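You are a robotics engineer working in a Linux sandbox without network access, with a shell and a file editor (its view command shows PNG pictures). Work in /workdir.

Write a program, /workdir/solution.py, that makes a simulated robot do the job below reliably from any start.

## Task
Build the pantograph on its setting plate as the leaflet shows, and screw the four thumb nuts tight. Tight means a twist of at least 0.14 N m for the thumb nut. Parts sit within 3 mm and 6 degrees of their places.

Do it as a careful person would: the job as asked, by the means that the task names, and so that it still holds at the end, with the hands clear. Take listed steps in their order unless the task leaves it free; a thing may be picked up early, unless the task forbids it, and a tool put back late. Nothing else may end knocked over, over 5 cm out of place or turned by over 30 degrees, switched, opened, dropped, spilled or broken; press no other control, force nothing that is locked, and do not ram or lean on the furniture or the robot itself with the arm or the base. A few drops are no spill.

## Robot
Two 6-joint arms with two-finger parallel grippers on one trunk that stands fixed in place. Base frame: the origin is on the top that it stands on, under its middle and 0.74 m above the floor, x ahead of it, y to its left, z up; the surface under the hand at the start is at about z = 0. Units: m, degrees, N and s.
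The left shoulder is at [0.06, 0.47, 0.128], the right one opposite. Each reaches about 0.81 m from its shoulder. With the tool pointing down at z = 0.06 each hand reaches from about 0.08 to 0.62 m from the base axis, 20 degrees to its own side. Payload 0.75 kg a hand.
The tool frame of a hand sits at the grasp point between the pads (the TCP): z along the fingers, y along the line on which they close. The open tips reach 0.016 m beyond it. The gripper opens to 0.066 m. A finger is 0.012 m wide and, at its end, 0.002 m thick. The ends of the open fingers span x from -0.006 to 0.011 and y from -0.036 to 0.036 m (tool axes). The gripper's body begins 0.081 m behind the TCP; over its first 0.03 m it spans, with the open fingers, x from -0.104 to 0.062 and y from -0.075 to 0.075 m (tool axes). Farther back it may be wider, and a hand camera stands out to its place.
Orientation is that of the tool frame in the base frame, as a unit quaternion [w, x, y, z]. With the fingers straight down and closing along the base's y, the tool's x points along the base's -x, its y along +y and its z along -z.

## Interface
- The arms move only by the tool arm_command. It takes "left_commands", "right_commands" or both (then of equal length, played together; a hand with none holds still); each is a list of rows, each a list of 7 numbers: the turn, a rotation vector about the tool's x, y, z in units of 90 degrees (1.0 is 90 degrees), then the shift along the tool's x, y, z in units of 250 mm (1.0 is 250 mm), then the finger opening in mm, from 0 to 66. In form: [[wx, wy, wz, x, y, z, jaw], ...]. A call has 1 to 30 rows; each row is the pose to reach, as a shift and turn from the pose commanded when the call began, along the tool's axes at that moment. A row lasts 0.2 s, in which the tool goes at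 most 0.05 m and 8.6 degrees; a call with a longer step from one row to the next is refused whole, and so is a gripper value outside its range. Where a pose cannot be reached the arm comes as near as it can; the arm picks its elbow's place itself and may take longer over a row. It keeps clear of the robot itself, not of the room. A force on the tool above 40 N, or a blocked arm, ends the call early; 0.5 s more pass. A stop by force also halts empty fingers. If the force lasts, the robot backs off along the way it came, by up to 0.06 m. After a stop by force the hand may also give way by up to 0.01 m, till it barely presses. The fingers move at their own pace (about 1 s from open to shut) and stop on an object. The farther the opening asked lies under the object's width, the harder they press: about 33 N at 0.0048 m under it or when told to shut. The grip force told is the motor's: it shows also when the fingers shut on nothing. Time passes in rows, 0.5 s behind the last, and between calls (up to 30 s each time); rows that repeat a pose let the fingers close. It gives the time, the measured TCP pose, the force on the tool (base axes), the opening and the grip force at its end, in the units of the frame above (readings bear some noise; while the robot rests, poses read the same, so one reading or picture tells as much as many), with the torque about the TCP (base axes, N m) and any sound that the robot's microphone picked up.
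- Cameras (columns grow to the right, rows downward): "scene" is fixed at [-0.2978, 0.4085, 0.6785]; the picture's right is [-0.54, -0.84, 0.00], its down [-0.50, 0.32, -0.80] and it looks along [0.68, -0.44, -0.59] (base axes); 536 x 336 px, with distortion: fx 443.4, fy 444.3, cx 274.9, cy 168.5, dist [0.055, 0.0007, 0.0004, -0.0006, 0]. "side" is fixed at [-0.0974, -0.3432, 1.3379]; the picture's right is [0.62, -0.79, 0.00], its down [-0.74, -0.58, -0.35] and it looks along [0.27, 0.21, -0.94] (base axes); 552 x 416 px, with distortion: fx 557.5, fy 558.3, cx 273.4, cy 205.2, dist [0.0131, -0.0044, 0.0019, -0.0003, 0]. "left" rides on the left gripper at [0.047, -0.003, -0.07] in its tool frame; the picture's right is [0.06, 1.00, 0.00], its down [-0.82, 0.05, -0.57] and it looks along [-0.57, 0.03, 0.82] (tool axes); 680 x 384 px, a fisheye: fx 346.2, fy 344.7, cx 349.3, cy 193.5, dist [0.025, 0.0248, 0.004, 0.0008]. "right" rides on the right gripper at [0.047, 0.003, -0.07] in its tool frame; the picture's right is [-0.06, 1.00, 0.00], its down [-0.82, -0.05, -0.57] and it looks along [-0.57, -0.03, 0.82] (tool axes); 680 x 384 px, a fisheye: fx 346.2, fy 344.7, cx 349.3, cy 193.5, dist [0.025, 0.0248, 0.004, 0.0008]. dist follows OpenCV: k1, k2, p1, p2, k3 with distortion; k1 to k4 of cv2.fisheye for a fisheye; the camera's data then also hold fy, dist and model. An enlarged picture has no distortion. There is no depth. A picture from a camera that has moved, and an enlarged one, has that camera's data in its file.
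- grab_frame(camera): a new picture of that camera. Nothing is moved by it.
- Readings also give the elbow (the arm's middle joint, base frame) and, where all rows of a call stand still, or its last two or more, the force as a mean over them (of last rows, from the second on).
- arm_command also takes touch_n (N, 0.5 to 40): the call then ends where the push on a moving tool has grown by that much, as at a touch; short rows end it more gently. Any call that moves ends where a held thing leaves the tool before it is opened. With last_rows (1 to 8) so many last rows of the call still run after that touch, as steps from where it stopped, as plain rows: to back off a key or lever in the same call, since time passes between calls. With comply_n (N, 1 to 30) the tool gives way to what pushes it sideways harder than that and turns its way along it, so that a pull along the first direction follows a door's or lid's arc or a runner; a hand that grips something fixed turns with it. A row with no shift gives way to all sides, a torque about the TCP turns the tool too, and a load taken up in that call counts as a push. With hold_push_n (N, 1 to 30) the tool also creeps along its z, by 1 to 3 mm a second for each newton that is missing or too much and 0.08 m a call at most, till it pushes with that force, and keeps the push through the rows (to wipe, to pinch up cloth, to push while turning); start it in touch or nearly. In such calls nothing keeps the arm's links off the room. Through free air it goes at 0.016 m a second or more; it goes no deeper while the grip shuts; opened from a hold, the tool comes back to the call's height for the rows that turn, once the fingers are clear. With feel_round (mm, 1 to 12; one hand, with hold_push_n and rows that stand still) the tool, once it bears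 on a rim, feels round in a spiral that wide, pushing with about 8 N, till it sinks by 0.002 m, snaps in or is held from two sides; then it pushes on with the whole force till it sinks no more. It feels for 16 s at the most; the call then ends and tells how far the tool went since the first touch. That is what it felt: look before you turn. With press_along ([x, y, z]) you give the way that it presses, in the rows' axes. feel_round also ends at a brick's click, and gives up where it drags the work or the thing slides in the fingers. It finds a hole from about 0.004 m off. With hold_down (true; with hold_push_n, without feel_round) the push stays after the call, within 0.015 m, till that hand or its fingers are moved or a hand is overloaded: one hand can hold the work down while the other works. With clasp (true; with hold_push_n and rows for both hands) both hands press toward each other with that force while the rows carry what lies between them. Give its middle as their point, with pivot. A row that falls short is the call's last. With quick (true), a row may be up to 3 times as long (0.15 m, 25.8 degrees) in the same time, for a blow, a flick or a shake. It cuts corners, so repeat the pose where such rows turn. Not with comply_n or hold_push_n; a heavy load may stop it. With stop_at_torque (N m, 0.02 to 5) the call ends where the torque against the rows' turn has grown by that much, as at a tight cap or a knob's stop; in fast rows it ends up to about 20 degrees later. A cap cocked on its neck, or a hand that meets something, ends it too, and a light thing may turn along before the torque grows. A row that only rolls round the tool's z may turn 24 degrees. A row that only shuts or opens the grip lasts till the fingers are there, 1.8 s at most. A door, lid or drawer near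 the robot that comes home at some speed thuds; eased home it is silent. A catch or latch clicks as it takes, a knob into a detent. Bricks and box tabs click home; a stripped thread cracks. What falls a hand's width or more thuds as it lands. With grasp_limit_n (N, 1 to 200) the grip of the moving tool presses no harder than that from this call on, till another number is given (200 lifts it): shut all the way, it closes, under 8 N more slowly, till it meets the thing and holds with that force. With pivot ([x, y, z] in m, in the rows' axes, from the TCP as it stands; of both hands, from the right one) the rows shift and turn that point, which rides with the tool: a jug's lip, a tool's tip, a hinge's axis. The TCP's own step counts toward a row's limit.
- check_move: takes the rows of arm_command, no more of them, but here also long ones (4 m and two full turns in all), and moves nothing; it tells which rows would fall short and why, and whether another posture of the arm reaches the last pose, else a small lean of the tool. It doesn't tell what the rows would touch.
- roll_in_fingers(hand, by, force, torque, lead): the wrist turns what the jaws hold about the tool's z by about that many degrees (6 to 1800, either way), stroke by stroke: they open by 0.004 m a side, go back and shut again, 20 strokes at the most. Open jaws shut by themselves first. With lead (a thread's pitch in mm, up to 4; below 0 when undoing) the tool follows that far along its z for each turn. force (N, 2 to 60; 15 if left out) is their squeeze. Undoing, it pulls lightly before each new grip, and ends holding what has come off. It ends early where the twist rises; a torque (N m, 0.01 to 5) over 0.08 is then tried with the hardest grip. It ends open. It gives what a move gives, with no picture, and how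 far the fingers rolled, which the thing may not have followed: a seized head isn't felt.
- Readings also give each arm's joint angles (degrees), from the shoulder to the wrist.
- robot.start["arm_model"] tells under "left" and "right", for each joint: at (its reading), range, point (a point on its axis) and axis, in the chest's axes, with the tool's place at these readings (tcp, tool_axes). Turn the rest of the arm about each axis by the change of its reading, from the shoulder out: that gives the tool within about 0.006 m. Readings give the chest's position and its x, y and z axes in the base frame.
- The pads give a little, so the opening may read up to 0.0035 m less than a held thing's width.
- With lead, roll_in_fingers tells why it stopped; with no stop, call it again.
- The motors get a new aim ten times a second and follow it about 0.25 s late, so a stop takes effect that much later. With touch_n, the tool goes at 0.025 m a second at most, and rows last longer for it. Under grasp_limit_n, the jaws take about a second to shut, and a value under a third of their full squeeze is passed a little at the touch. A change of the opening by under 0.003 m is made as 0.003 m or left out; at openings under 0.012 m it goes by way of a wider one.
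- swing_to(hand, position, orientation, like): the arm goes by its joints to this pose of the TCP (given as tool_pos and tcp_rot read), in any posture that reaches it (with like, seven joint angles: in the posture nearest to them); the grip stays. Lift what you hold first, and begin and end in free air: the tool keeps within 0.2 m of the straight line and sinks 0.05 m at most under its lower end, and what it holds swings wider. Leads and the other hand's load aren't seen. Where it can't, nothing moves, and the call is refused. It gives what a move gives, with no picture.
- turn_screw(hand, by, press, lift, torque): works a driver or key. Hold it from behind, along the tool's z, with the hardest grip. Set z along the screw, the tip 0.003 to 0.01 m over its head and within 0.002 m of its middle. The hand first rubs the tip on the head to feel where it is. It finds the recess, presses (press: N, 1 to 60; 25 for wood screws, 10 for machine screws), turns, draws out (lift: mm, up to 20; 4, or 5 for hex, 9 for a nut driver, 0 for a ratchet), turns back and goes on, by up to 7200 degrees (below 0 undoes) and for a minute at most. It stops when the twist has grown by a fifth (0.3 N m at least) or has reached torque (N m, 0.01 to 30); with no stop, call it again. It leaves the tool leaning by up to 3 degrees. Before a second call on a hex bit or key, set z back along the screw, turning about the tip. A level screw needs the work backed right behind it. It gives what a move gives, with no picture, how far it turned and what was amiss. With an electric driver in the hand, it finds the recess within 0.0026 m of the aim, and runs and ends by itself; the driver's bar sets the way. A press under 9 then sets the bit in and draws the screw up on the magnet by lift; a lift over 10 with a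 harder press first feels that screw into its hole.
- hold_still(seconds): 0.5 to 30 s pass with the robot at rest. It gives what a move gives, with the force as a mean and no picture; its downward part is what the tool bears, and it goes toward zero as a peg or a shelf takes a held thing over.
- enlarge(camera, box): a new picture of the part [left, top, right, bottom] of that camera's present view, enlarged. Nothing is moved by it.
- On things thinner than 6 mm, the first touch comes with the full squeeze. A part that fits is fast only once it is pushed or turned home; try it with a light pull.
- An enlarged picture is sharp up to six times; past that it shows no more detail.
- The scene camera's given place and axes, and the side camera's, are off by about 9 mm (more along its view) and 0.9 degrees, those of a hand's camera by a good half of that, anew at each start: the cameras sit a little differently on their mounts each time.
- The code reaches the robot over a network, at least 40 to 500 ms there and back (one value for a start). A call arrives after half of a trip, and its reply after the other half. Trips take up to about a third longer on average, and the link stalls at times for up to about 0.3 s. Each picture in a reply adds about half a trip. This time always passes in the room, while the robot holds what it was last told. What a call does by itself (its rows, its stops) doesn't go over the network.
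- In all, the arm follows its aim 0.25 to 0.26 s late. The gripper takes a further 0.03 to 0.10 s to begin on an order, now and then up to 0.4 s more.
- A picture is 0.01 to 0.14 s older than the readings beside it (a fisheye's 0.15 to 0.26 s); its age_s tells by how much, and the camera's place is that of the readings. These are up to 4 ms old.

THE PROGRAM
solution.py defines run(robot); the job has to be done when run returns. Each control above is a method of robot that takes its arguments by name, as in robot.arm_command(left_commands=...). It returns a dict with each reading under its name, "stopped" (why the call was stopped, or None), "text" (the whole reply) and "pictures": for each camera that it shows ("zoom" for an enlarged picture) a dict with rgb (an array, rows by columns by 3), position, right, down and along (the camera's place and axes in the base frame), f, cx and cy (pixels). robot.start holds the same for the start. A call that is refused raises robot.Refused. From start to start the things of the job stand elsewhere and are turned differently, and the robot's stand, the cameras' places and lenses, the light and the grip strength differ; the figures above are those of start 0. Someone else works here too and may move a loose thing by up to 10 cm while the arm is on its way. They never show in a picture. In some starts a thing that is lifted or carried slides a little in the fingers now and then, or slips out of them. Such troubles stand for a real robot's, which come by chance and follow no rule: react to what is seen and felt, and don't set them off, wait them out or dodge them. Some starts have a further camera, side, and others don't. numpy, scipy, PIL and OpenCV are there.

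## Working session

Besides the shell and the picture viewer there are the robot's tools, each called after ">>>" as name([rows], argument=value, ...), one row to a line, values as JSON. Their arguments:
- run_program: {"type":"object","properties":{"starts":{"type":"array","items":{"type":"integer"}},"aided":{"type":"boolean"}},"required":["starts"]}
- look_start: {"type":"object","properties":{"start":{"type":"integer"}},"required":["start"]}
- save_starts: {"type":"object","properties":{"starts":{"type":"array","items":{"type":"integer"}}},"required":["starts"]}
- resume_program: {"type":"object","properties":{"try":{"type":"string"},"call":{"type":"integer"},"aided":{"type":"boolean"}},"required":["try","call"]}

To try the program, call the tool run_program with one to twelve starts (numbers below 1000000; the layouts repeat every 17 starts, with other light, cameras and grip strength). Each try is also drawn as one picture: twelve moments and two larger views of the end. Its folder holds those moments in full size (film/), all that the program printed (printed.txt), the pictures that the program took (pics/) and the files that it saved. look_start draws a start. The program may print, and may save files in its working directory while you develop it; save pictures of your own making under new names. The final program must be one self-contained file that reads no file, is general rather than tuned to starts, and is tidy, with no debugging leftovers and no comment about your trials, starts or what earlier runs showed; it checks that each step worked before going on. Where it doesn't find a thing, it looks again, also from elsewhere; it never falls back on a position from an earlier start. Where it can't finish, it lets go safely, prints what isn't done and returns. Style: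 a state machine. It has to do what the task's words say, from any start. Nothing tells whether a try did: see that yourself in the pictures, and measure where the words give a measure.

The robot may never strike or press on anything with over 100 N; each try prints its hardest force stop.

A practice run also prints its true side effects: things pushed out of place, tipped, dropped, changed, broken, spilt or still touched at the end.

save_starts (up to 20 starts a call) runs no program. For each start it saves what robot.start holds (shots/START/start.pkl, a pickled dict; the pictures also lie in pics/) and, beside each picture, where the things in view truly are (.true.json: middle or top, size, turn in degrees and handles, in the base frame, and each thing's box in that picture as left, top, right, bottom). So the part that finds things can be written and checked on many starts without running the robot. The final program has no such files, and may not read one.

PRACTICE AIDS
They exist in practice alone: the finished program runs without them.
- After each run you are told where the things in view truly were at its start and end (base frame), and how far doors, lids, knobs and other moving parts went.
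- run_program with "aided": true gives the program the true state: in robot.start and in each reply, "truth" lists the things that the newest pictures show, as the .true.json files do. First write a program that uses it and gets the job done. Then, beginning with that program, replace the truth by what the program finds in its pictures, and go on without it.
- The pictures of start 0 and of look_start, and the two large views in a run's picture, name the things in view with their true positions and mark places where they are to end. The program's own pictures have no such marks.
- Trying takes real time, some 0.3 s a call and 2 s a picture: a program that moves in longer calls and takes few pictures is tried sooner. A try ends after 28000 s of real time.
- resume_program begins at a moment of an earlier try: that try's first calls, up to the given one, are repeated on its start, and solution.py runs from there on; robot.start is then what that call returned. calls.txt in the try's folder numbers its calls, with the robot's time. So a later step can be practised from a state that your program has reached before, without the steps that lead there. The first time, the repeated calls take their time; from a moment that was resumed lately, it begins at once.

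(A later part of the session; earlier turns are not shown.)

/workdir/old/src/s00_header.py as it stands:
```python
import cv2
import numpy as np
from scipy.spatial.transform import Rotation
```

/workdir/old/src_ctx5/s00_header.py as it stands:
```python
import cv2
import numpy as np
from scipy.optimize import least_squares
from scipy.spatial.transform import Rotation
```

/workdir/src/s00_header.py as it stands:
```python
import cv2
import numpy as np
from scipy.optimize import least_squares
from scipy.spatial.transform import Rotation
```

```bash
cd /workdir && wc -l src/* && cat build.sh && ls dev runs | head -120
```

```text
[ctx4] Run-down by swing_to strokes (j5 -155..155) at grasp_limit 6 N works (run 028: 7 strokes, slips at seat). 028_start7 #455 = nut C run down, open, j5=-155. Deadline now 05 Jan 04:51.
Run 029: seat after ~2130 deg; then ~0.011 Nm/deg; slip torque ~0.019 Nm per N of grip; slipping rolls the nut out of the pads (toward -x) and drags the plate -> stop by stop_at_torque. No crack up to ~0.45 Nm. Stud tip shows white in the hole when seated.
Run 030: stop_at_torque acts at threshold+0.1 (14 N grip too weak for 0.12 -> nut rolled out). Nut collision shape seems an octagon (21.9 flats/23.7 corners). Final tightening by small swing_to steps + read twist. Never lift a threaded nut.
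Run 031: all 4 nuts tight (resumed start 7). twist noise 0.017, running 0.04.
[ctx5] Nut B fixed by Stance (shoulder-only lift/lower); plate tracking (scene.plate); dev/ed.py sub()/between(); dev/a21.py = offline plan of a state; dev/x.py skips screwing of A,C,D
    4 src/s00_header.py
  107 src/s10_geometry.py
  364 src/s20_vision.py
   86 src/s30_models.py
   34 src/s35_hand.py
   46 src/s38_kinds.py
  302 src/s40_arm.py
   83 src/s45_calibrate.py
  196 src/s50_finding.py
   78 src/s60_space.py
   87 src/s65_scene.py
  101 src/s70_plan.py
  131 src/s75_skills.py
  353 src/s90_main.py
 1972 total
#!/bin/bash
# usage: build.sh [dev_main ...]   (no argument: the final program)
cd /workdir
{ cat src/s00_header.py; for p in $(ls src/s[1-8]*.py); do printf '\n\n'; cat $p; done
  if [ $# = 0 ]; then printf '\n\n'; cat src/s90_*.py; else for m in "$@"; do printf '\n\n'; cat $m; done; fi; } > solution.py
python3 -m py_compile solution.py
dev:
a1.py
a10.py
a11.py
a12.py
a13.py
a14.py
a15.py
a16.py
a17.py
a18.py
a19.py
a2.py
a20.py
a21.py
a22.py
a23.py
a3.py
a4.py
a5.py
a6.py
a7.py
a8.py
a9.py
base.py
common.py
dims.py
e1.py
ed.py
h.py
layouts.py
m3.py
m4.py
p1.py
recal.py
skip.py
t.py
x.py

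runs:
002_start0
004_start0
005_start0
005_start17
006_start0
007_start0
008_start17
009_start0
010_start34
010_start52
010_start70
011_start106
011_start124
011_start142
011_start161
011_start179
011_start198
011_start217
011_start236
011_start34
011_start88
012_start0
012_start7
013_start7
014_start7
015_start7
016_start7
017_start7
018_start7
019_start0
019_start7
020_start0
020_start7
021_start7
022_start0
022_start7
023_start7
024_start7
025_start7
026_start7
027_start7
028_start7
029_start7
030_start7
031_start7
032_start1
032_start2
032_start3
032_start4
033_start2
034_start3
035_start1
036_start3
037_start3
038_start3
039_start10
039_start13
039_start4
039_start5
040_start10
041_start10
```

```bash
cd /workdir && cat src/s00_header.py src/s10_geometry.py src/s30_models.py src/s35_hand.py src/s38_kinds.py
```

```text
import cv2
import numpy as np
from scipy.optimize import least_squares
from scipy.spatial.transform import Rotation
# ---------------------------------------------------------------- geometry
# Poses are 4 x 4 matrices; most helpers also take stacks of them.

MM = 0.001
UP = np.array([0.0, 0.0, 1.0])


def pose(R=np.eye(3), p=(0, 0, 0)):
    R, p = np.asarray(R, float), np.asarray(p, float)
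    T = np.zeros(np.broadcast_shapes(R.shape[:-2], p.shape[:-1]) + (4, 4))
    T[..., :3, :3], T[..., :3, 3], T[..., 3, 3] = R, p, 1
    return T


def shift(x=0.0, y=0.0, z=0.0):
    return pose(p=np.stack(np.broadcast_arrays(x, y, z), -1))


def inverse(T):
    R = np.swapaxes(T[..., :3, :3], -1, -2)
    return pose(R, -(R @ T[..., :3, 3:])[..., 0])


def apply(T, points):
    points = np.asarray(points, float)
    origin = T[..., :3, 3] if points.ndim == 1 else T[..., None, :3, 3]
    return points @ np.swapaxes(T[..., :3, :3], -1, -2) + origin


def rotation(vector):
    vector = np.asarray(vector, float)
    return Rotation.from_rotvec(vector.reshape(-1, 3)).as_matrix().reshape(vector.shape + (3,))


def rotvec(R):
    return Rotation.from_matrix(R.reshape(-1, 3, 3)).as_rotvec().reshape(R.shape[:-1])


def turn(axis, degrees):
    """Pose that turns about the x, y or z axis."""
    return pose(rotation(np.radians(degrees)[..., None] * np.eye(3)["xyz".index(axis)]))


def twist(x):
    """Pose from a rotation vector and a shift."""
    return pose(rotation(x[..., :3]), x[..., 3:])


def untwist(T):
    return np.concatenate([rotvec(T[..., :3, :3]), T[..., :3, 3]], -1)


def adjoint(T):
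    """Carries small twists from the frame T into the frame that T is given in."""
    R = T[:3, :3]
    return np.block([[R, np.zeros((3, 3))], [np.cross(T[:3, 3], R.T).T, R]])


def spread(degrees, millimetres):
    """Six standard deviations of a twist."""
    return np.r_[np.radians(degrees) * np.ones(3), np.array(millimetres) * MM * np.ones(3)]


def length(v):
    return np.linalg.norm(v, axis=-1)


def unit(v):
    return v / np.maximum(length(v), 1e-12)[..., None]


def angle_between(a, b):
    return np.degrees(np.arccos(np.clip((unit(a) * unit(b)).sum(-1), -1, 1)))


def heading(v):
    return np.degrees(np.arctan2(v[..., 1], v[..., 0]))


def wrap(degrees, period=360.0):
    return (degrees + period / 2) % period - period / 2


def turn_onto(a, b):
    """The least rotation that takes direction a to direction b."""
    axis = np.cross(unit(a), unit(b) + [1e-9, 2e-9, 0])
    return rotation(unit(axis) * np.radians(angle_between(a, b))[..., None])


def raised(T, dz):
    return shift(z=dz) @ T


def blend(A, B, shares):
    """The poses that lie these shares of the way from A to B."""
    return A @ twist(np.asarray(shares)[..., None] * untwist(inverse(A) @ B))


def distance(A, B):
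    """Shift (m) and turn (degrees) between two poses."""
    x = untwist(inverse(A) @ B)
    return length(x[..., 3:]), np.degrees(length(x[..., :3]))


def hand_down(point, yaw, pitch=0.0, sway=0.0):
    """Tool pose, fingers down; at yaw 0 the camera looks along x, and pitch turns it downward."""
    return pose(p=point) @ turn("z", yaw) @ turn("x", sway) @ turn("y", 180 + np.asarray(pitch))
# ---------------------------------------------------------------- the kit, in millimetres
# All places are given in the plate's frame: origin in the middle of its top, x away from the
# robot, y to the left.

TABLE, BOARD, RAILS = -21 * MM, -12 * MM, 10 * MM
WALL = -0.65
NUT_SEAT, THREAD, PITCH = 24 * MM, 4.75 * MM, 0.8 * MM  # a nut that is put on has THREAD to go
JOINTS = {"pivot": (-83.85, 150), "A": (0, 75), "B": (83.85, 0), "C": (0, -75),
          "D": (-83.85, 0), "pencil": (-83.85, -150)}
POCKETS = "ABCD"
SIDES = np.array([(1, 0, 0), (-1, 0, 0), (0, 1, 0), (0, -1, 0)])


def fittings_shape():
    """The pivot and the rails that carry the bars."""
    shape = Shape(5 * MM)
    for x in (-41.2, 41.2):
        shape.box((x - 3.5, 215, -12), (x + 3.5, 396, 10), None, None)
    shape.cylinder(*JOINTS["pivot"], 0, 10, 12, YELLOWER, None)
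    shape.cylinder(*JOINTS["pivot"], 10, 21, 3.5, None)
    return shape


def add_plate(shape):
    """The plate with its pockets and its drawing."""
    shape.box((-110, -175, -10), (110, 175, 0), LIGHTER)
    for out in SIDES:
        along = np.cross(UP, out)
        for name in POCKETS:
            middle = np.r_[JOINTS[name], 0] + 11.5 * out
            shape.mark_line(middle - 10.4 * along, middle + 10.4 * along, -out, DARKER, 3 * MM)
    for ends in (("pivot", "A"), "AB", "BC", ("C", "pencil"), "AD", "DC"):
        a, b = (np.r_[JOINTS[name], 0.0] for name in ends)
        along = unit(b - a)
        shape.mark_line(a + 24 * along, b - 24 * along, np.cross(UP, along), STROKE, 2 * MM)
    return shape


def add_board(shape):
    shape.box((-149.4, -409.4, -21), (149.4, 409.4, -12), None, None)
    for out in SIDES:
        a, b = ((out + k * np.cross(UP, out) + UP) * (150, 410, -12.6) for k in (-1, 1))
        shape.mark_line(a, b, -out, BLUER, 9 * MM)
    return shape


def post_shape():
    shape = Shape(1.5 * MM)
    shape.box((-10.9, -10.9, 1.2), (10.9, 10.9, 16), BLACKER)
    shape.box((-9.5, -9.5, 0), (9.5, 9.5, 1.2), None, None)
    shape.cylinder(0, 0, 16, 29.4, 3.5, ANY, None)
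    shape.cylinder(0, 0, 29.4, 37.2, 2.4, ANY, None)
    shape.mark_circle(0, 0, 38.3, 1.5, ANY)
    return shape


def nut_shape():
    shape = Shape(1.5 * MM)
    shape.cylinder(0, 0, 3.0, 11.2, 12.2, YELLOWER, None)
    shape.cylinder(0, 0, 0, 3.0, 6.9, ANY)
    for z, facing in ((11.2, 1), (0, -1)):
        shape.mark_circle(0, 0, z, 2.9, ANY, facing, count=32)
    return shape


def bar_shape(half, holes, pencil=None):
    shape = Shape(3 * MM)
    shape.box((-half, -9, 0), (half, 9, 7), None, None)
    for z, facing in ((7, 1), (0, -1)):
        for out in SIDES:
            a, b = ((out + k * np.cross(UP, out) + UP) * (half, 9, z) for k in (-1, 1))
            shape.mark_line(a, b, -out, ANY, facing=facing)
        for x in holes:
            shape.mark_circle(x, 0, z, 4.05, ANY, facing)
    for x in np.arange(holes[0], half - 12, 14.0625):
        if np.abs(x - np.array(holes)).min() > 1:
            shape.mark_line((x, -4, 7), (x, 4, 7), (1, 0, 0), STROKE)
    if pencil:
        shape.cylinder(pencil, 0, 7, 14.5, 6.35, YELLOWER, None)
        shape.cylinder(pencil, 0, 14.5, 40, 3.5, REDDER, None)
        shape.cylinder(pencil, 0, -15.5, 0, 2, None)
    return shape


FITTINGS, PLATE = fittings_shape(), add_plate(Shape(5 * MM))
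SETTING = add_board(add_plate(fittings_shape()))
# A finger as the hand camera sees it, in the tool frame, with y counted from its pad outward.
FINGER = np.array([(-28.4, 7.2, -60), (-12.2, 2.84, -14), (-1.65, -0.13, 16), (8.25, -0.13, 16),
                   (8.25, 1.88, 16), (14.4, 14.8, -14), (18.7, 23.8, -35), (20.5, 60, -35),
                   (-40, 60, -60)])


def finger_outline(opening, side):
    return (FINGER * MM + [0, opening / 2, 0]) * [1, side, 1]


def fingers_shape(opening):
    shape = Shape(1.5 * MM)
    for side in (-1, 1):
        corners = finger_outline(opening, side) / MM
        for i, j, inside in ((1, 2, (0.3, side, 0)), (2, 3, (0, side, 0)), (4, 5, (-1, -0.3 * side, 0))):
            a, b = corners[i], corners[j]
            shape.mark_line(0.95 * a + 0.05 * b, 0.05 * a + 0.95 * b, inside, DARKER,
                            length(b - a) / 20 * MM, facing=-1)
    return shape


def hand_points(opening):
    """Points on the fingers, the gripper's body and its camera, in the tool frame."""
    points = []
    for back in (0, 6, 12, 20, 30, 42, 55, 75):
        thick = min(2 + 0.43 * back, 24) if back < 50 else 38
        for x in np.linspace(min(-1.7 - 0.35 * back, -6), 8.3 + 0.2 * back, 3):
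            points += [(x, side * (opening / MM / 2 + y), 16 - back) for side in (-1, 1) for y in (0, thick)]
    for z in (-81, -115):
        points += [(x, y, z) for x in (-40, 0, 30) for y in (-75, -40, 0, 40, 75)]
        points += [(x, y, z) for x in (-104, -75, 62) for y in (-40, 0, 40)]
    points += [(x, y, z) for x in (-40, 40) for y in (-50, 50) for z in (-170, -230)]
    points += [(x, y, z) for x, z in ((35, -64), (66, -68)) for y in (-22, 22)]
    return np.array(points) * MM
def grasp_pose(x, z, yaw, lean, rise):
    """Tool pose in a part's frame with the ends of the pads at (x, 0, z); higher if it leans."""
    z += rise * abs(np.sin(np.radians(2 * lean)))
    return hand_down((x * MM, 0, z * MM), yaw, lean) @ shift(z=-11 * MM)


class Kind:
    """A sort of part: its shape, the turns that leave it alike, how it rests and how it is held."""

    def __init__(self, name, shape, middle, width, likes, rests, grips):
        self.name, self.shape = name, shape
        self.middle, self.width = np.array([0, 0, middle * MM]), width * MM
        self.likes, self.rests = turn("z", np.array(likes, float)), np.array(rests)
        self.opening = self.width + 12 * MM
        self.grasps = np.array([grasp for grasp, _ in grips])
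        self.grasp_costs = np.array([cost for _, cost in grips])
        self.points = shape.hull()
        self.radius = length(self.points - self.middle).max()
        self.is_bar = self.radius > 0.05


LEANS = (0, 5, -5, 10, -10, 20, -20, 30, -30, 40, -40, 50, -50, 60, -60, 75, -75, 90, -90)
POST = Kind("post", post_shape(), 10, 22, (0, 90, 180, 270),
            [np.eye(4), shift(-0.01, 0, 0.011) @ turn("y", 90)],
            [(grasp_pose(0, 13, 0, lean, 2.5), abs(lean) / 60) for lean in LEANS])
NUT = Kind("nut", nut_shape(), 6.7, 24, np.arange(0, 360, 15),
           [np.eye(4), shift(-0.007, 0, 0.0122) @ turn("y", 90)],
           [(grasp_pose(0, 7.2, 0, lean, 4), abs(lean) / 60) for lean in LEANS]
           + [(grasp_pose(0, 4, 0, lean, -4), 1) for lean in (130, -130, 140, -140, 180)])


def bar_kind(name, half, holes, pencil, places, rest):
    holds = [(4, lean, abs(lean) / 30) for lean in (0, 5, -5, 10, -10, 18, -18, 26, -26)]
    holds += [(6.2, lean, 0.5 + abs(lean) / 30) for lean in (0, 8, -8)]
    grips = [(grasp_pose(x, z, yaw, lean, 4), cost + more + 0.3 * (x * np.cos(np.radians(yaw)) > 0))
             for x, cost in places for yaw in (0, 180) for z, lean, more in holds]
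    kind = Kind(name, bar_shape(half, holes, pencil), 3.5, 18, (0,) if pencil else (0, 180), [rest], grips)
    kind.holes = holes
    return kind


LONG_BAR = bar_kind("long bar", 123.3, (-112.5, 0, 112.5), None, [(26, 0)], np.eye(4))
SHORT_BAR = bar_kind("short bar", 67.1, (-56.25, 56.25), None, [(0, 0), (22, 0.5)], np.eye(4))
PENCIL_BAR = bar_kind("pencil bar", 123.3, (-112.5, 0), 112.5, [(26, 0), (-26, 0.6), (58, 0.8)],
                      shift(z=8.1 * MM) @ turn("y", -3.76))
BARS = (LONG_BAR, SHORT_BAR, PENCIL_BAR)
```

```bash
cd /workdir && cat src/s40_arm.py src/s45_calibrate.py
```

```text
# ---------------------------------------------------------------- the arms


class Mishap(Exception):
    """A step did not go as planned."""


class NoWay(Mishap):
    """A move was not begun, for want of room or reach."""


class Chain:
    """Kinematics in degrees: heading, shoulder dip, elbow bend, forearm roll, wrist bend, roll."""

    def __init__(self, model, chest, side):
        shoulder, elbow, wrist = np.array(model["point"])[[1, 3, 5]]
        self.shoulder = shoulder + chest
        self.links = length(np.diff([shoulder, elbow, wrist, model["tcp"]], axis=0))
        self.signs = np.array([-side, 1, 1, -side, 1, -side])
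        q = self.joints(pose(np.transpose(model["tool_axes"]), np.add(model["tcp"], chest)))
        self.zeros = np.delete(model["at"], 2) - self.signs * q

    def readings(self, q):
        """The same angles as the robot counts them."""
        return np.insert(self.signs * q + self.zeros, 2, 0)

    def forward(self, q):
        q = np.moveaxis(q, -1, 0)
        upper, fore, hand = shift(x=self.links)
        return (pose(p=self.shoulder) @ turn("z", q[0]) @ turn("y", q[1]) @ upper
                @ turn("y", q[2]) @ fore @ turn("x", q[3]) @ turn("y", q[4]) @ turn("x", q[5])
                @ hand @ turn("y", 90))

    def joints(self, T, least_bend=0.0):
        """Joint angles for tool poses; a wrist that is out of reach is drawn in on its level."""
        a, b, c = self.links
        wrist = T[..., :3, 3] - c * T[..., :3, 2] - self.shoulder
        longest = a * a + b * b + 2 * a * b * np.cos(np.radians(least_bend))
        h = wrist[..., 2]
        r = np.minimum(length(wrist[..., :2]), np.sqrt(np.maximum(longest - h * h, 0)))
        bend = np.arccos(np.clip((r * r + h * h - a * a - b * b) / (2 * a * b), -1, 1))
        dip = -np.arctan2(h, r) - np.arctan2(b * np.sin(bend), a + b * np.cos(bend))
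        q = [heading(wrist), np.degrees(dip), np.degrees(bend)]
        W = inverse(turn("z", q[0]) @ turn("y", q[1] + q[2])) @ T @ turn("y", -90)
        rest = [np.arctan2(W[..., 1, 0], -W[..., 2, 0]), np.arccos(np.clip(W[..., 0, 0], -1, 1)),
                np.arctan2(W[..., 0, 1], W[..., 0, 2])]
        return np.stack(q + list(np.degrees(rest)), -1)


class Calibration:
    """Where an arm's tool and camera truly are, learnt from sightings of the plate and fingers.

    The unknowns are the joints' offsets, the camera's mount and the robot's place by the plate.
    """

    USUAL_BASE = shift(-0.34, 0, TABLE)
    DOUBT = np.r_[np.full(6, 2.5), spread(0.6, 6), spread((0.05, 0.05, 30), (200, 200, 0.5))]

    def __init__(self, chain, mount):
        self.chain, self.given_mount = chain, mount
        self.x = np.zeros(18)
        self.sightings = {"plate": [], "fingers": []}

    def base(self):
        return twist(self.x[12:]) @ self.USUAL_BASE

    def mount(self):
        return self.given_mount @ twist(self.x[6:12])

    def tool(self, q):
        return self.base() @ self.chain.forward(q + self.x[:6])

    def joints(self, T, least_bend=0.0):
        return self.chain.joints(inverse(self.base()) @ T, least_bend) - self.x[:6]

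    def add(self, kind, q, view, fit):
        camera = inverse(fit.T) @ view.pose
        information = adjoint(camera).T @ (fit.information + np.eye(6)) @ adjoint(camera)
        covariance = np.linalg.inv(information) + np.diag(spread(0.08, 0.2) ** 2)
        self.sightings[kind].append((q, camera, np.linalg.cholesky(np.linalg.inv(covariance)).T))
        stacks = {kind: [np.array(column) for column in zip(*rows)]
                  for kind, rows in self.sightings.items() if rows}

        def misfit(x):
            self.x = x
            terms = [x / self.DOUBT]
            for kind, (q, camera, weight) in stacks.items():
                expected = self.tool(q) @ self.mount() if kind == "plate" else self.mount()
                terms.append((weight @ untwist(inverse(camera) @ expected)[..., None]).ravel())
            return np.concatenate(terms)

        self.x = least_squares(misfit, self.x, x_scale=self.DOUBT, loss="soft_l1", f_scale=2,
                               ftol=1e-4, max_nfev=40).x


class Arm:
    """One arm. Poses are true ones in the plate's frame; only the aim is in the robot's terms."""

    LEAST_BEND, WIDEST = 10.0, 0.0655
    RUN_UP = np.array([0.6, 2.2, 3.0, -1.6, -4.0, 1.0])  # enough to cross each joint's friction
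    LIMITS = np.array([(-150, 150), (-170, -12), (11, 160), (-120, 120), (14, 121), (-168, 168)])

    def __init__(self, robot, name):
        self.robot, self.name, self.side = robot, name, 1 if name == "left" else -1
        start = robot.start
        self.chain = Chain(start["arm_model"][name], start["chest position"], self.side)
        self.take(start)
        self.jaw = min(self.width, self.WIDEST)
        self.picture = picture = start["pictures"][name]
        U, _, Vt = np.linalg.svd(np.array([picture[k] for k in ("right", "down", "along")]).T)
        mount = inverse(self.chain.forward(self.q)) @ pose(U @ Vt, picture["position"])
        self.calibration = Calibration(self.chain, mount)
        self.tint = 0.0
        self.sag = self.lag(self.q)[0]
        self.guess_aim()

    @property
    def tool(self):
        return self.calibration.tool(self.q)

    @property
    def shoulder(self):
        return apply(self.calibration.base(), self.chain.shoulder)

    def take(self, reply):
        w, x, y, z = reply[self.name + "_tcp_rot"]
        R = Rotation.from_quat([x, y, z, w]).as_matrix()
        self.q = self.chain.joints(pose(R, reply[self.name + "_tool_pos"]))
        self.width = reply[self.name + "_grip_width"]
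        self.twist = -R[:, 2] @ reply[self.name + "_torque"]
        return reply

    def strain(self, T):
        """A cost for holding tool poses that grows toward the joints' limits; inf beyond them."""
        q = self.calibration.joints(T)
        spare = np.minimum(q - self.LIMITS[:, 0], self.LIMITS[:, 1] - q) / [10, 5, 16, 50, 12, 30]
        spare = np.concatenate([spare, self.link_gap(q)[..., None] / 0.02 - 0.6], -1)
        cost = (np.clip(1 - spare, 0, 1) ** 2).sum(-1) + 0.2 * (q[..., 5] / 168) ** 2
        return np.where(spare.min(-1) < 0, np.inf, cost)

    def link_gap(self, q):
        """How far the back of the elbow is from the wall, or the arm from the camera pole."""
        q = q + self.calibration.x[:6]
        upper = pose(p=self.chain.shoulder) @ turn("z", q[..., 0]) @ turn("y", q[..., 1])
        elbow = apply(self.calibration.base() @ upper, [(0.32, -0.045, 0.088), (0.32, 0.045, 0.088)])
        line = np.linspace(self.chain.shoulder, apply(self.chain.forward(q), [0, 0, -0.2]), 30)
        return np.minimum(elbow[..., 1].min(-1) - WALL, length(line[..., :2]).min(0) - 0.06)

    def joints_for(self, T):
        """Joint angles for a tool pose, or for the nearest one that the arm can take."""
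        q = self.calibration.joints(T, self.LEAST_BEND)
        return np.clip(q, self.LIMITS[:, 0] - 2, self.LIMITS[:, 1] + 2)

    def lag(self, q):
        """How far the aim must lead each joint: for its sag, and either way for its friction."""
        load = 3.5 + 10 * length(apply(self.chain.forward(q), [0, 0, -0.2])[:2] - self.chain.shoulder[:2])
        return (np.array([0.03, 0.1 - 0.146 * load, -0.42, 0, 0, 0]),
                np.array([0.08, 0.22 + 0.05 * load, 0.3, 0.15, 0.15, 0.15]))

    def guess_aim(self):
        self.aim = self.chain.forward(self.q + self.lag(self.q)[0])

    def play(self, aims, **options):
        """Send the aim through these poses, in as many rows and calls as that takes."""
        steps = [self.aim]
        for aim in aims:
            far, turned = distance(steps[-1], aim)
            count = int(max(far / 0.04, turned / 7)) + 1
            steps.extend(blend(steps[-1], aim, np.arange(1, count + 1) / count))
        for first in range(1, len(steps), 16):
            part = np.array(steps[first:first + 16])
            x = untwist(inverse(self.aim) @ part)
            rows = np.c_[x[:, :3] / (np.pi / 2), x[:, 3:] / 0.25, np.full(len(x), self.jaw / MM)]
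            self.arrive(self.robot.arm_command(**{self.name + "_commands": rows.tolist()}, **options), part[-1])

    def arrive(self, reply, aim):
        self.take(reply)
        self.aim = aim
        if reply["stopped"]:
            self.guess_aim()
            raise Mishap(f"the {self.name} arm stopped: {reply['stopped']}")

    def follow(self, path):
        """Lead the joints along a path of angles."""
        sag, band = self.lag(self.q)
        way = np.clip((self.chain.joints(self.aim) - self.q - sag) / band, -1, 1)
        aims = []
        for before, q in zip([self.q, *path], path):
            way = np.clip(way + (q - before) / 0.3, -1, 1)
            sag, band = self.lag(q)
            aims.append(self.chain.forward(q + sag + way * band))
        self.play(aims + aims[-1:])
        if np.abs(self.chain.joints(self.aim)[:3] - self.q[:3] - sag[:3]).max() > 1.8:
            self.guess_aim()

    def joint_path(self, start, end):
        far = distance(self.chain.forward(start), self.chain.forward(end))[0]
        count = int(max(far / 0.03, np.abs(end - start).max() / 5.5)) + 1
        return start + (end - start) * np.arange(1, count + 1)[:, None] / count

    def swing(self, T):
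        self.follow(self.joint_path(self.q, self.joints_for(T)))

    def slide(self, T, step=0.015):
        """Go straight to a nearby pose."""
        count = int(distance(self.tool, T)[0] / step) + 1
        poses = blend(self.tool, T, np.arange(1, count + 1) / count)
        self.follow(self.joints_for(poses))

    def aim_joints(self, q):
        """Aim the joints at these very angles, which rows of tool poses would only come near."""
        aim = self.chain.forward(q)
        x, y, z, w = Rotation.from_matrix(aim[:3, :3]).as_quat()
        try:
            reply = self.robot.swing_to(hand=self.name, position=aim[:3, 3].tolist(), orientation=[w, x, y, z],
                                        like=self.chain.readings(q).tolist())
        except self.robot.Refused:
            return self.play([aim])
        self.arrive(reply, aim)

    def settle(self, T, tolerance):
        """Land on a nearby pose, each joint from the same side every time, till the tool is there.

        Going to and fro also shows how far the joints sag there, apart from their friction.
        """
        goal, leads = self.joints_for(T), []
        sag, band = self.lag(goal)
        aim = goal + sag + np.sign(self.RUN_UP) * band
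        for _ in range(5):
            for angles in (aim - self.RUN_UP, aim):
                self.aim_joints(angles)
                leads.append(angles - self.q)
            self.sag = np.mean(leads, 0)
            if length((T - self.tool)[:2, 3]) < tolerance:
                break
            aim = aim + 0.6 * (goal - self.q)
            tolerance *= 1.2

    def sink(self, T, up=UP):
        """Come straight down to T, or till the tool bears on something; gives how far short that is."""
        def height():
            return (self.tool - T)[:3, 3] @ up

        def joints_at(level):
            return self.joints_for(pose(p=level * up) @ T)

        level = height()
        lead = np.where([0, 1, 1, 0, 1, 0], self.chain.joints(self.aim), self.q) - joints_at(level)
        while height() > 0.7 * MM and height() - level < 4.5 * MM:
            level -= np.clip(height(), 1.5 * MM, 3.5 * MM)
            self.aim_joints(joints_at(level) + lead)
        return height()

    def holds(self, kind):
        return -4.5 * MM < self.width - kind.width < 2.5 * MM

    def set_jaw(self, opening, force=200):
        self.jaw = opening
        self.play([self.aim] * 2, grasp_limit_n=force)

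    def roll(self, degrees, step, torque):
        """Roll the wrist on; gives whether the torque against it grew by so much, which ends the roll."""
        angles = np.arange(step, degrees + step / 2, step)
        rows = [[0, 0, angle / 90, 0, 0, 0, self.jaw / MM] for angle in angles.tolist()]
        reply = self.robot.arm_command(**{self.name + "_commands": rows}, stop_at_torque=torque)
        met = "torque" in (reply["stopped"] or "")
        self.arrive({**reply, "stopped": None} if met else reply, self.aim @ turn("z", angles[-1]))
        return met

    def look(self, points=None):
        """A picture from the hand, enlarged to show these points if any are given."""
        camera = self.tool @ self.calibration.mount()
        if points is None:
            picture = self.robot.grab_frame(camera=self.name)["pictures"][self.name]
        else:
            lens = View(self.picture, camera)
            uv = lens.project(points)
            low, high = uv.min(0), uv.max(0)
            half = np.clip((high - low).max() / 2, 57, lens.size[1] / 2)
            middle = np.clip((low + high) / 2, half, lens.size - half)
            box = [int(value) for value in np.r_[middle - half, middle + half]]
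            picture = self.robot.enlarge(camera=self.name, box=box)["pictures"]["zoom"]
        view = View(picture, camera)
        view.q, view.opening, view.tint = self.q, self.width, self.tint
        return self.update(view)

    def sees(self, tools, points):
        """Which points the camera would show past the open fingers from these tool poses."""
        lens = View(self.picture, self.calibration.mount())
        for side in (-1, 1):
            lens.hide(finger_outline(self.WIDEST, side), 0.04)
        return lens.shows(lens.project(apply(inverse(tools), points)), 15)

    def update(self, view):
        """Give a picture its pose and the mask of the fingers by the present calibration."""
        tool = self.calibration.tool(view.q)
        view.pose = tool @ self.calibration.mount()
        view.hidden[:] = 0
        margin = 0.006 if self.calibration.sightings["fingers"] else 0.06
        for side in (-1, 1):
            view.hide(apply(tool, finger_outline(view.opening, side)), margin)
        return view
# ---------------------------------------------------------------- finding the plate

# Tool places (x, y toward the arm's own side, z) with yaw, pitch and sway for calibrating an arm.
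TOUR = ((-0.07, 0.04, 0.24, 0, 15, 0), (-0.12, 0.06, 0.11, -10, -12, 0),
        (-0.05, 0.23, 0.15, -80, -20, 0), (-0.04, 0.09, 0.13, -55, 10, 22),
        (0.02, 0.07, 0.13, -150, 15, 0), (-0.03, 0.04, 0.12, -70, 0, -22),
        (-0.03, 0.02, 0.14, 70, 15, 0), (-0.01, 0.04, 0.065, -20, 10, 0))


def sight_setting(arm, view, others=(), doubt=0):
    """Fit plate and board in a picture and, if that is borne out, calibrate the arm further by it.

    doubt is 2 when their place is unknown, 1 when the camera's is still rough, else 0.
    """
    starts = [np.eye(4)]
    if doubt == 2:
        places = [shift(x, y) for x in (-0.05, 0.05) for y in (-0.08, 0.0, 0.08)]
        starts = [best_pose(view, SETTING, scatter(T, T, spread((2, 2, 9), (30, 35, 8)), 2000), 30) for T in places]
    fits = []
    for T in starts:
        if doubt:
            T = best_pose(view, SETTING, scatter(T, view.pose, spread(2.5, 8), 2000), 20)
            T = best_pose(view, SETTING, scatter(T, view.pose, spread(1.0, 4), 1000), 10)
        fits.append(fit_shape([view], SETTING, T, (12, 12, 8, 6, 4, 3, 2, 2)[0 if doubt else 3:], others,
                              (T, view.pose, spread(1.0, 4) * (5 if doubt else 1))))
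    fit = max(fits, key=lambda fit: fit.merit)
    if fit.support < 0.65 or fit.count < 80:
        return False
    arm.calibration.add("plate", view.q, view, fit)
    return True


def sight_fingers(arm):
    """Fit the open fingers, seen against the plate, to learn how the camera sits to them."""
    shape = fingers_shape(arm.width)
    corners = np.vstack([finger_outline(arm.width + 0.016, side)[1:6] for side in (-1, 1)])
    view = arm.look(apply(arm.tool, corners))
    view.hidden[:] = 0
    T = best_pose(view, shape, scatter(arm.tool, arm.tool, spread(0.5, 2.5), 2000), 10)
    fit = fit_shape([view], shape, T, (8, 6, 4, 3, 2, 2), prior=(T, np.eye(4), spread(1.5, 5)))
    if fit.support > 0.7:
        arm.calibration.add("fingers", arm.q, view, fit)
    return fit.support > 0.7


def calibrate(arm, first_stop):
    """Take an arm's camera round the plate; gives the pictures, each with its true pose."""
    side, views, sightings = arm.side, [], arm.calibration.sightings
    for x, y, z, yaw, pitch, sway in TOUR:
        T = hand_down((x, side * y, z), side * yaw, pitch, side * sway)
        arm.swing(T if views else first_stop @ T)
        views.append(arm.look())
        known = len(sightings["plate"])
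        if not sight_setting(arm, views[-1], doubt=(known < 1) + (known < 5)) and not known:
            raise Mishap(f"the {arm.name} camera does not see the plate")
    if not sight_fingers(arm):
        arm.swing(hand_down((-0.02, side * 0.06, 0.07), side * 20, 10))
        if not sight_fingers(arm):
            raise Mishap(f"the {arm.name} camera does not see its fingers")
    for index, view in enumerate(views):
        arm.update(view)
        sightings["plate"] = [row for row in sightings["plate"] if row[0] is not view.q]
        sight_setting(arm, view)
    if len(sightings["plate"]) < 6:
        raise Mishap(f"the {arm.name} camera saw the plate too seldom")
    return [arm.update(view) for view in views]


def find_leaflet(views):
    """Pose of the foot of the leaflet, which leans behind the board, by its outline."""
    shape, whiter = Shape(12 * MM), (-0.55, -0.15, 0.82)
    shape.mark_line((-16, -210, 2), (-16, 210, 2), (1, 0, 0), whiter, 25 * MM)
    for side in (-1, 1):
        for end, look in (((170, 210 * side, 2), whiter), ((90, 210 * side, 180), LIGHTER)):
            shape.mark_line((0, 210 * side, 2), end, (0, -side, 0), look)
    rows = shape.edges(UP)

    def best(poses, mrad):
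        return poses[sum(score_poses(view, poses, rows, pixels(view, mrad), 0.1) for view in views).argmax()]

    x, y = np.meshgrid(np.arange(0.175, 0.24, 0.008), np.arange(-0.2, 0.2, 0.005))
    T = best(shift(x.ravel(), y.ravel(), TABLE), 20)
    return best(scatter(T, T, spread((0, 0, 1.2), (4, 4, 0)), 500), 10)
```

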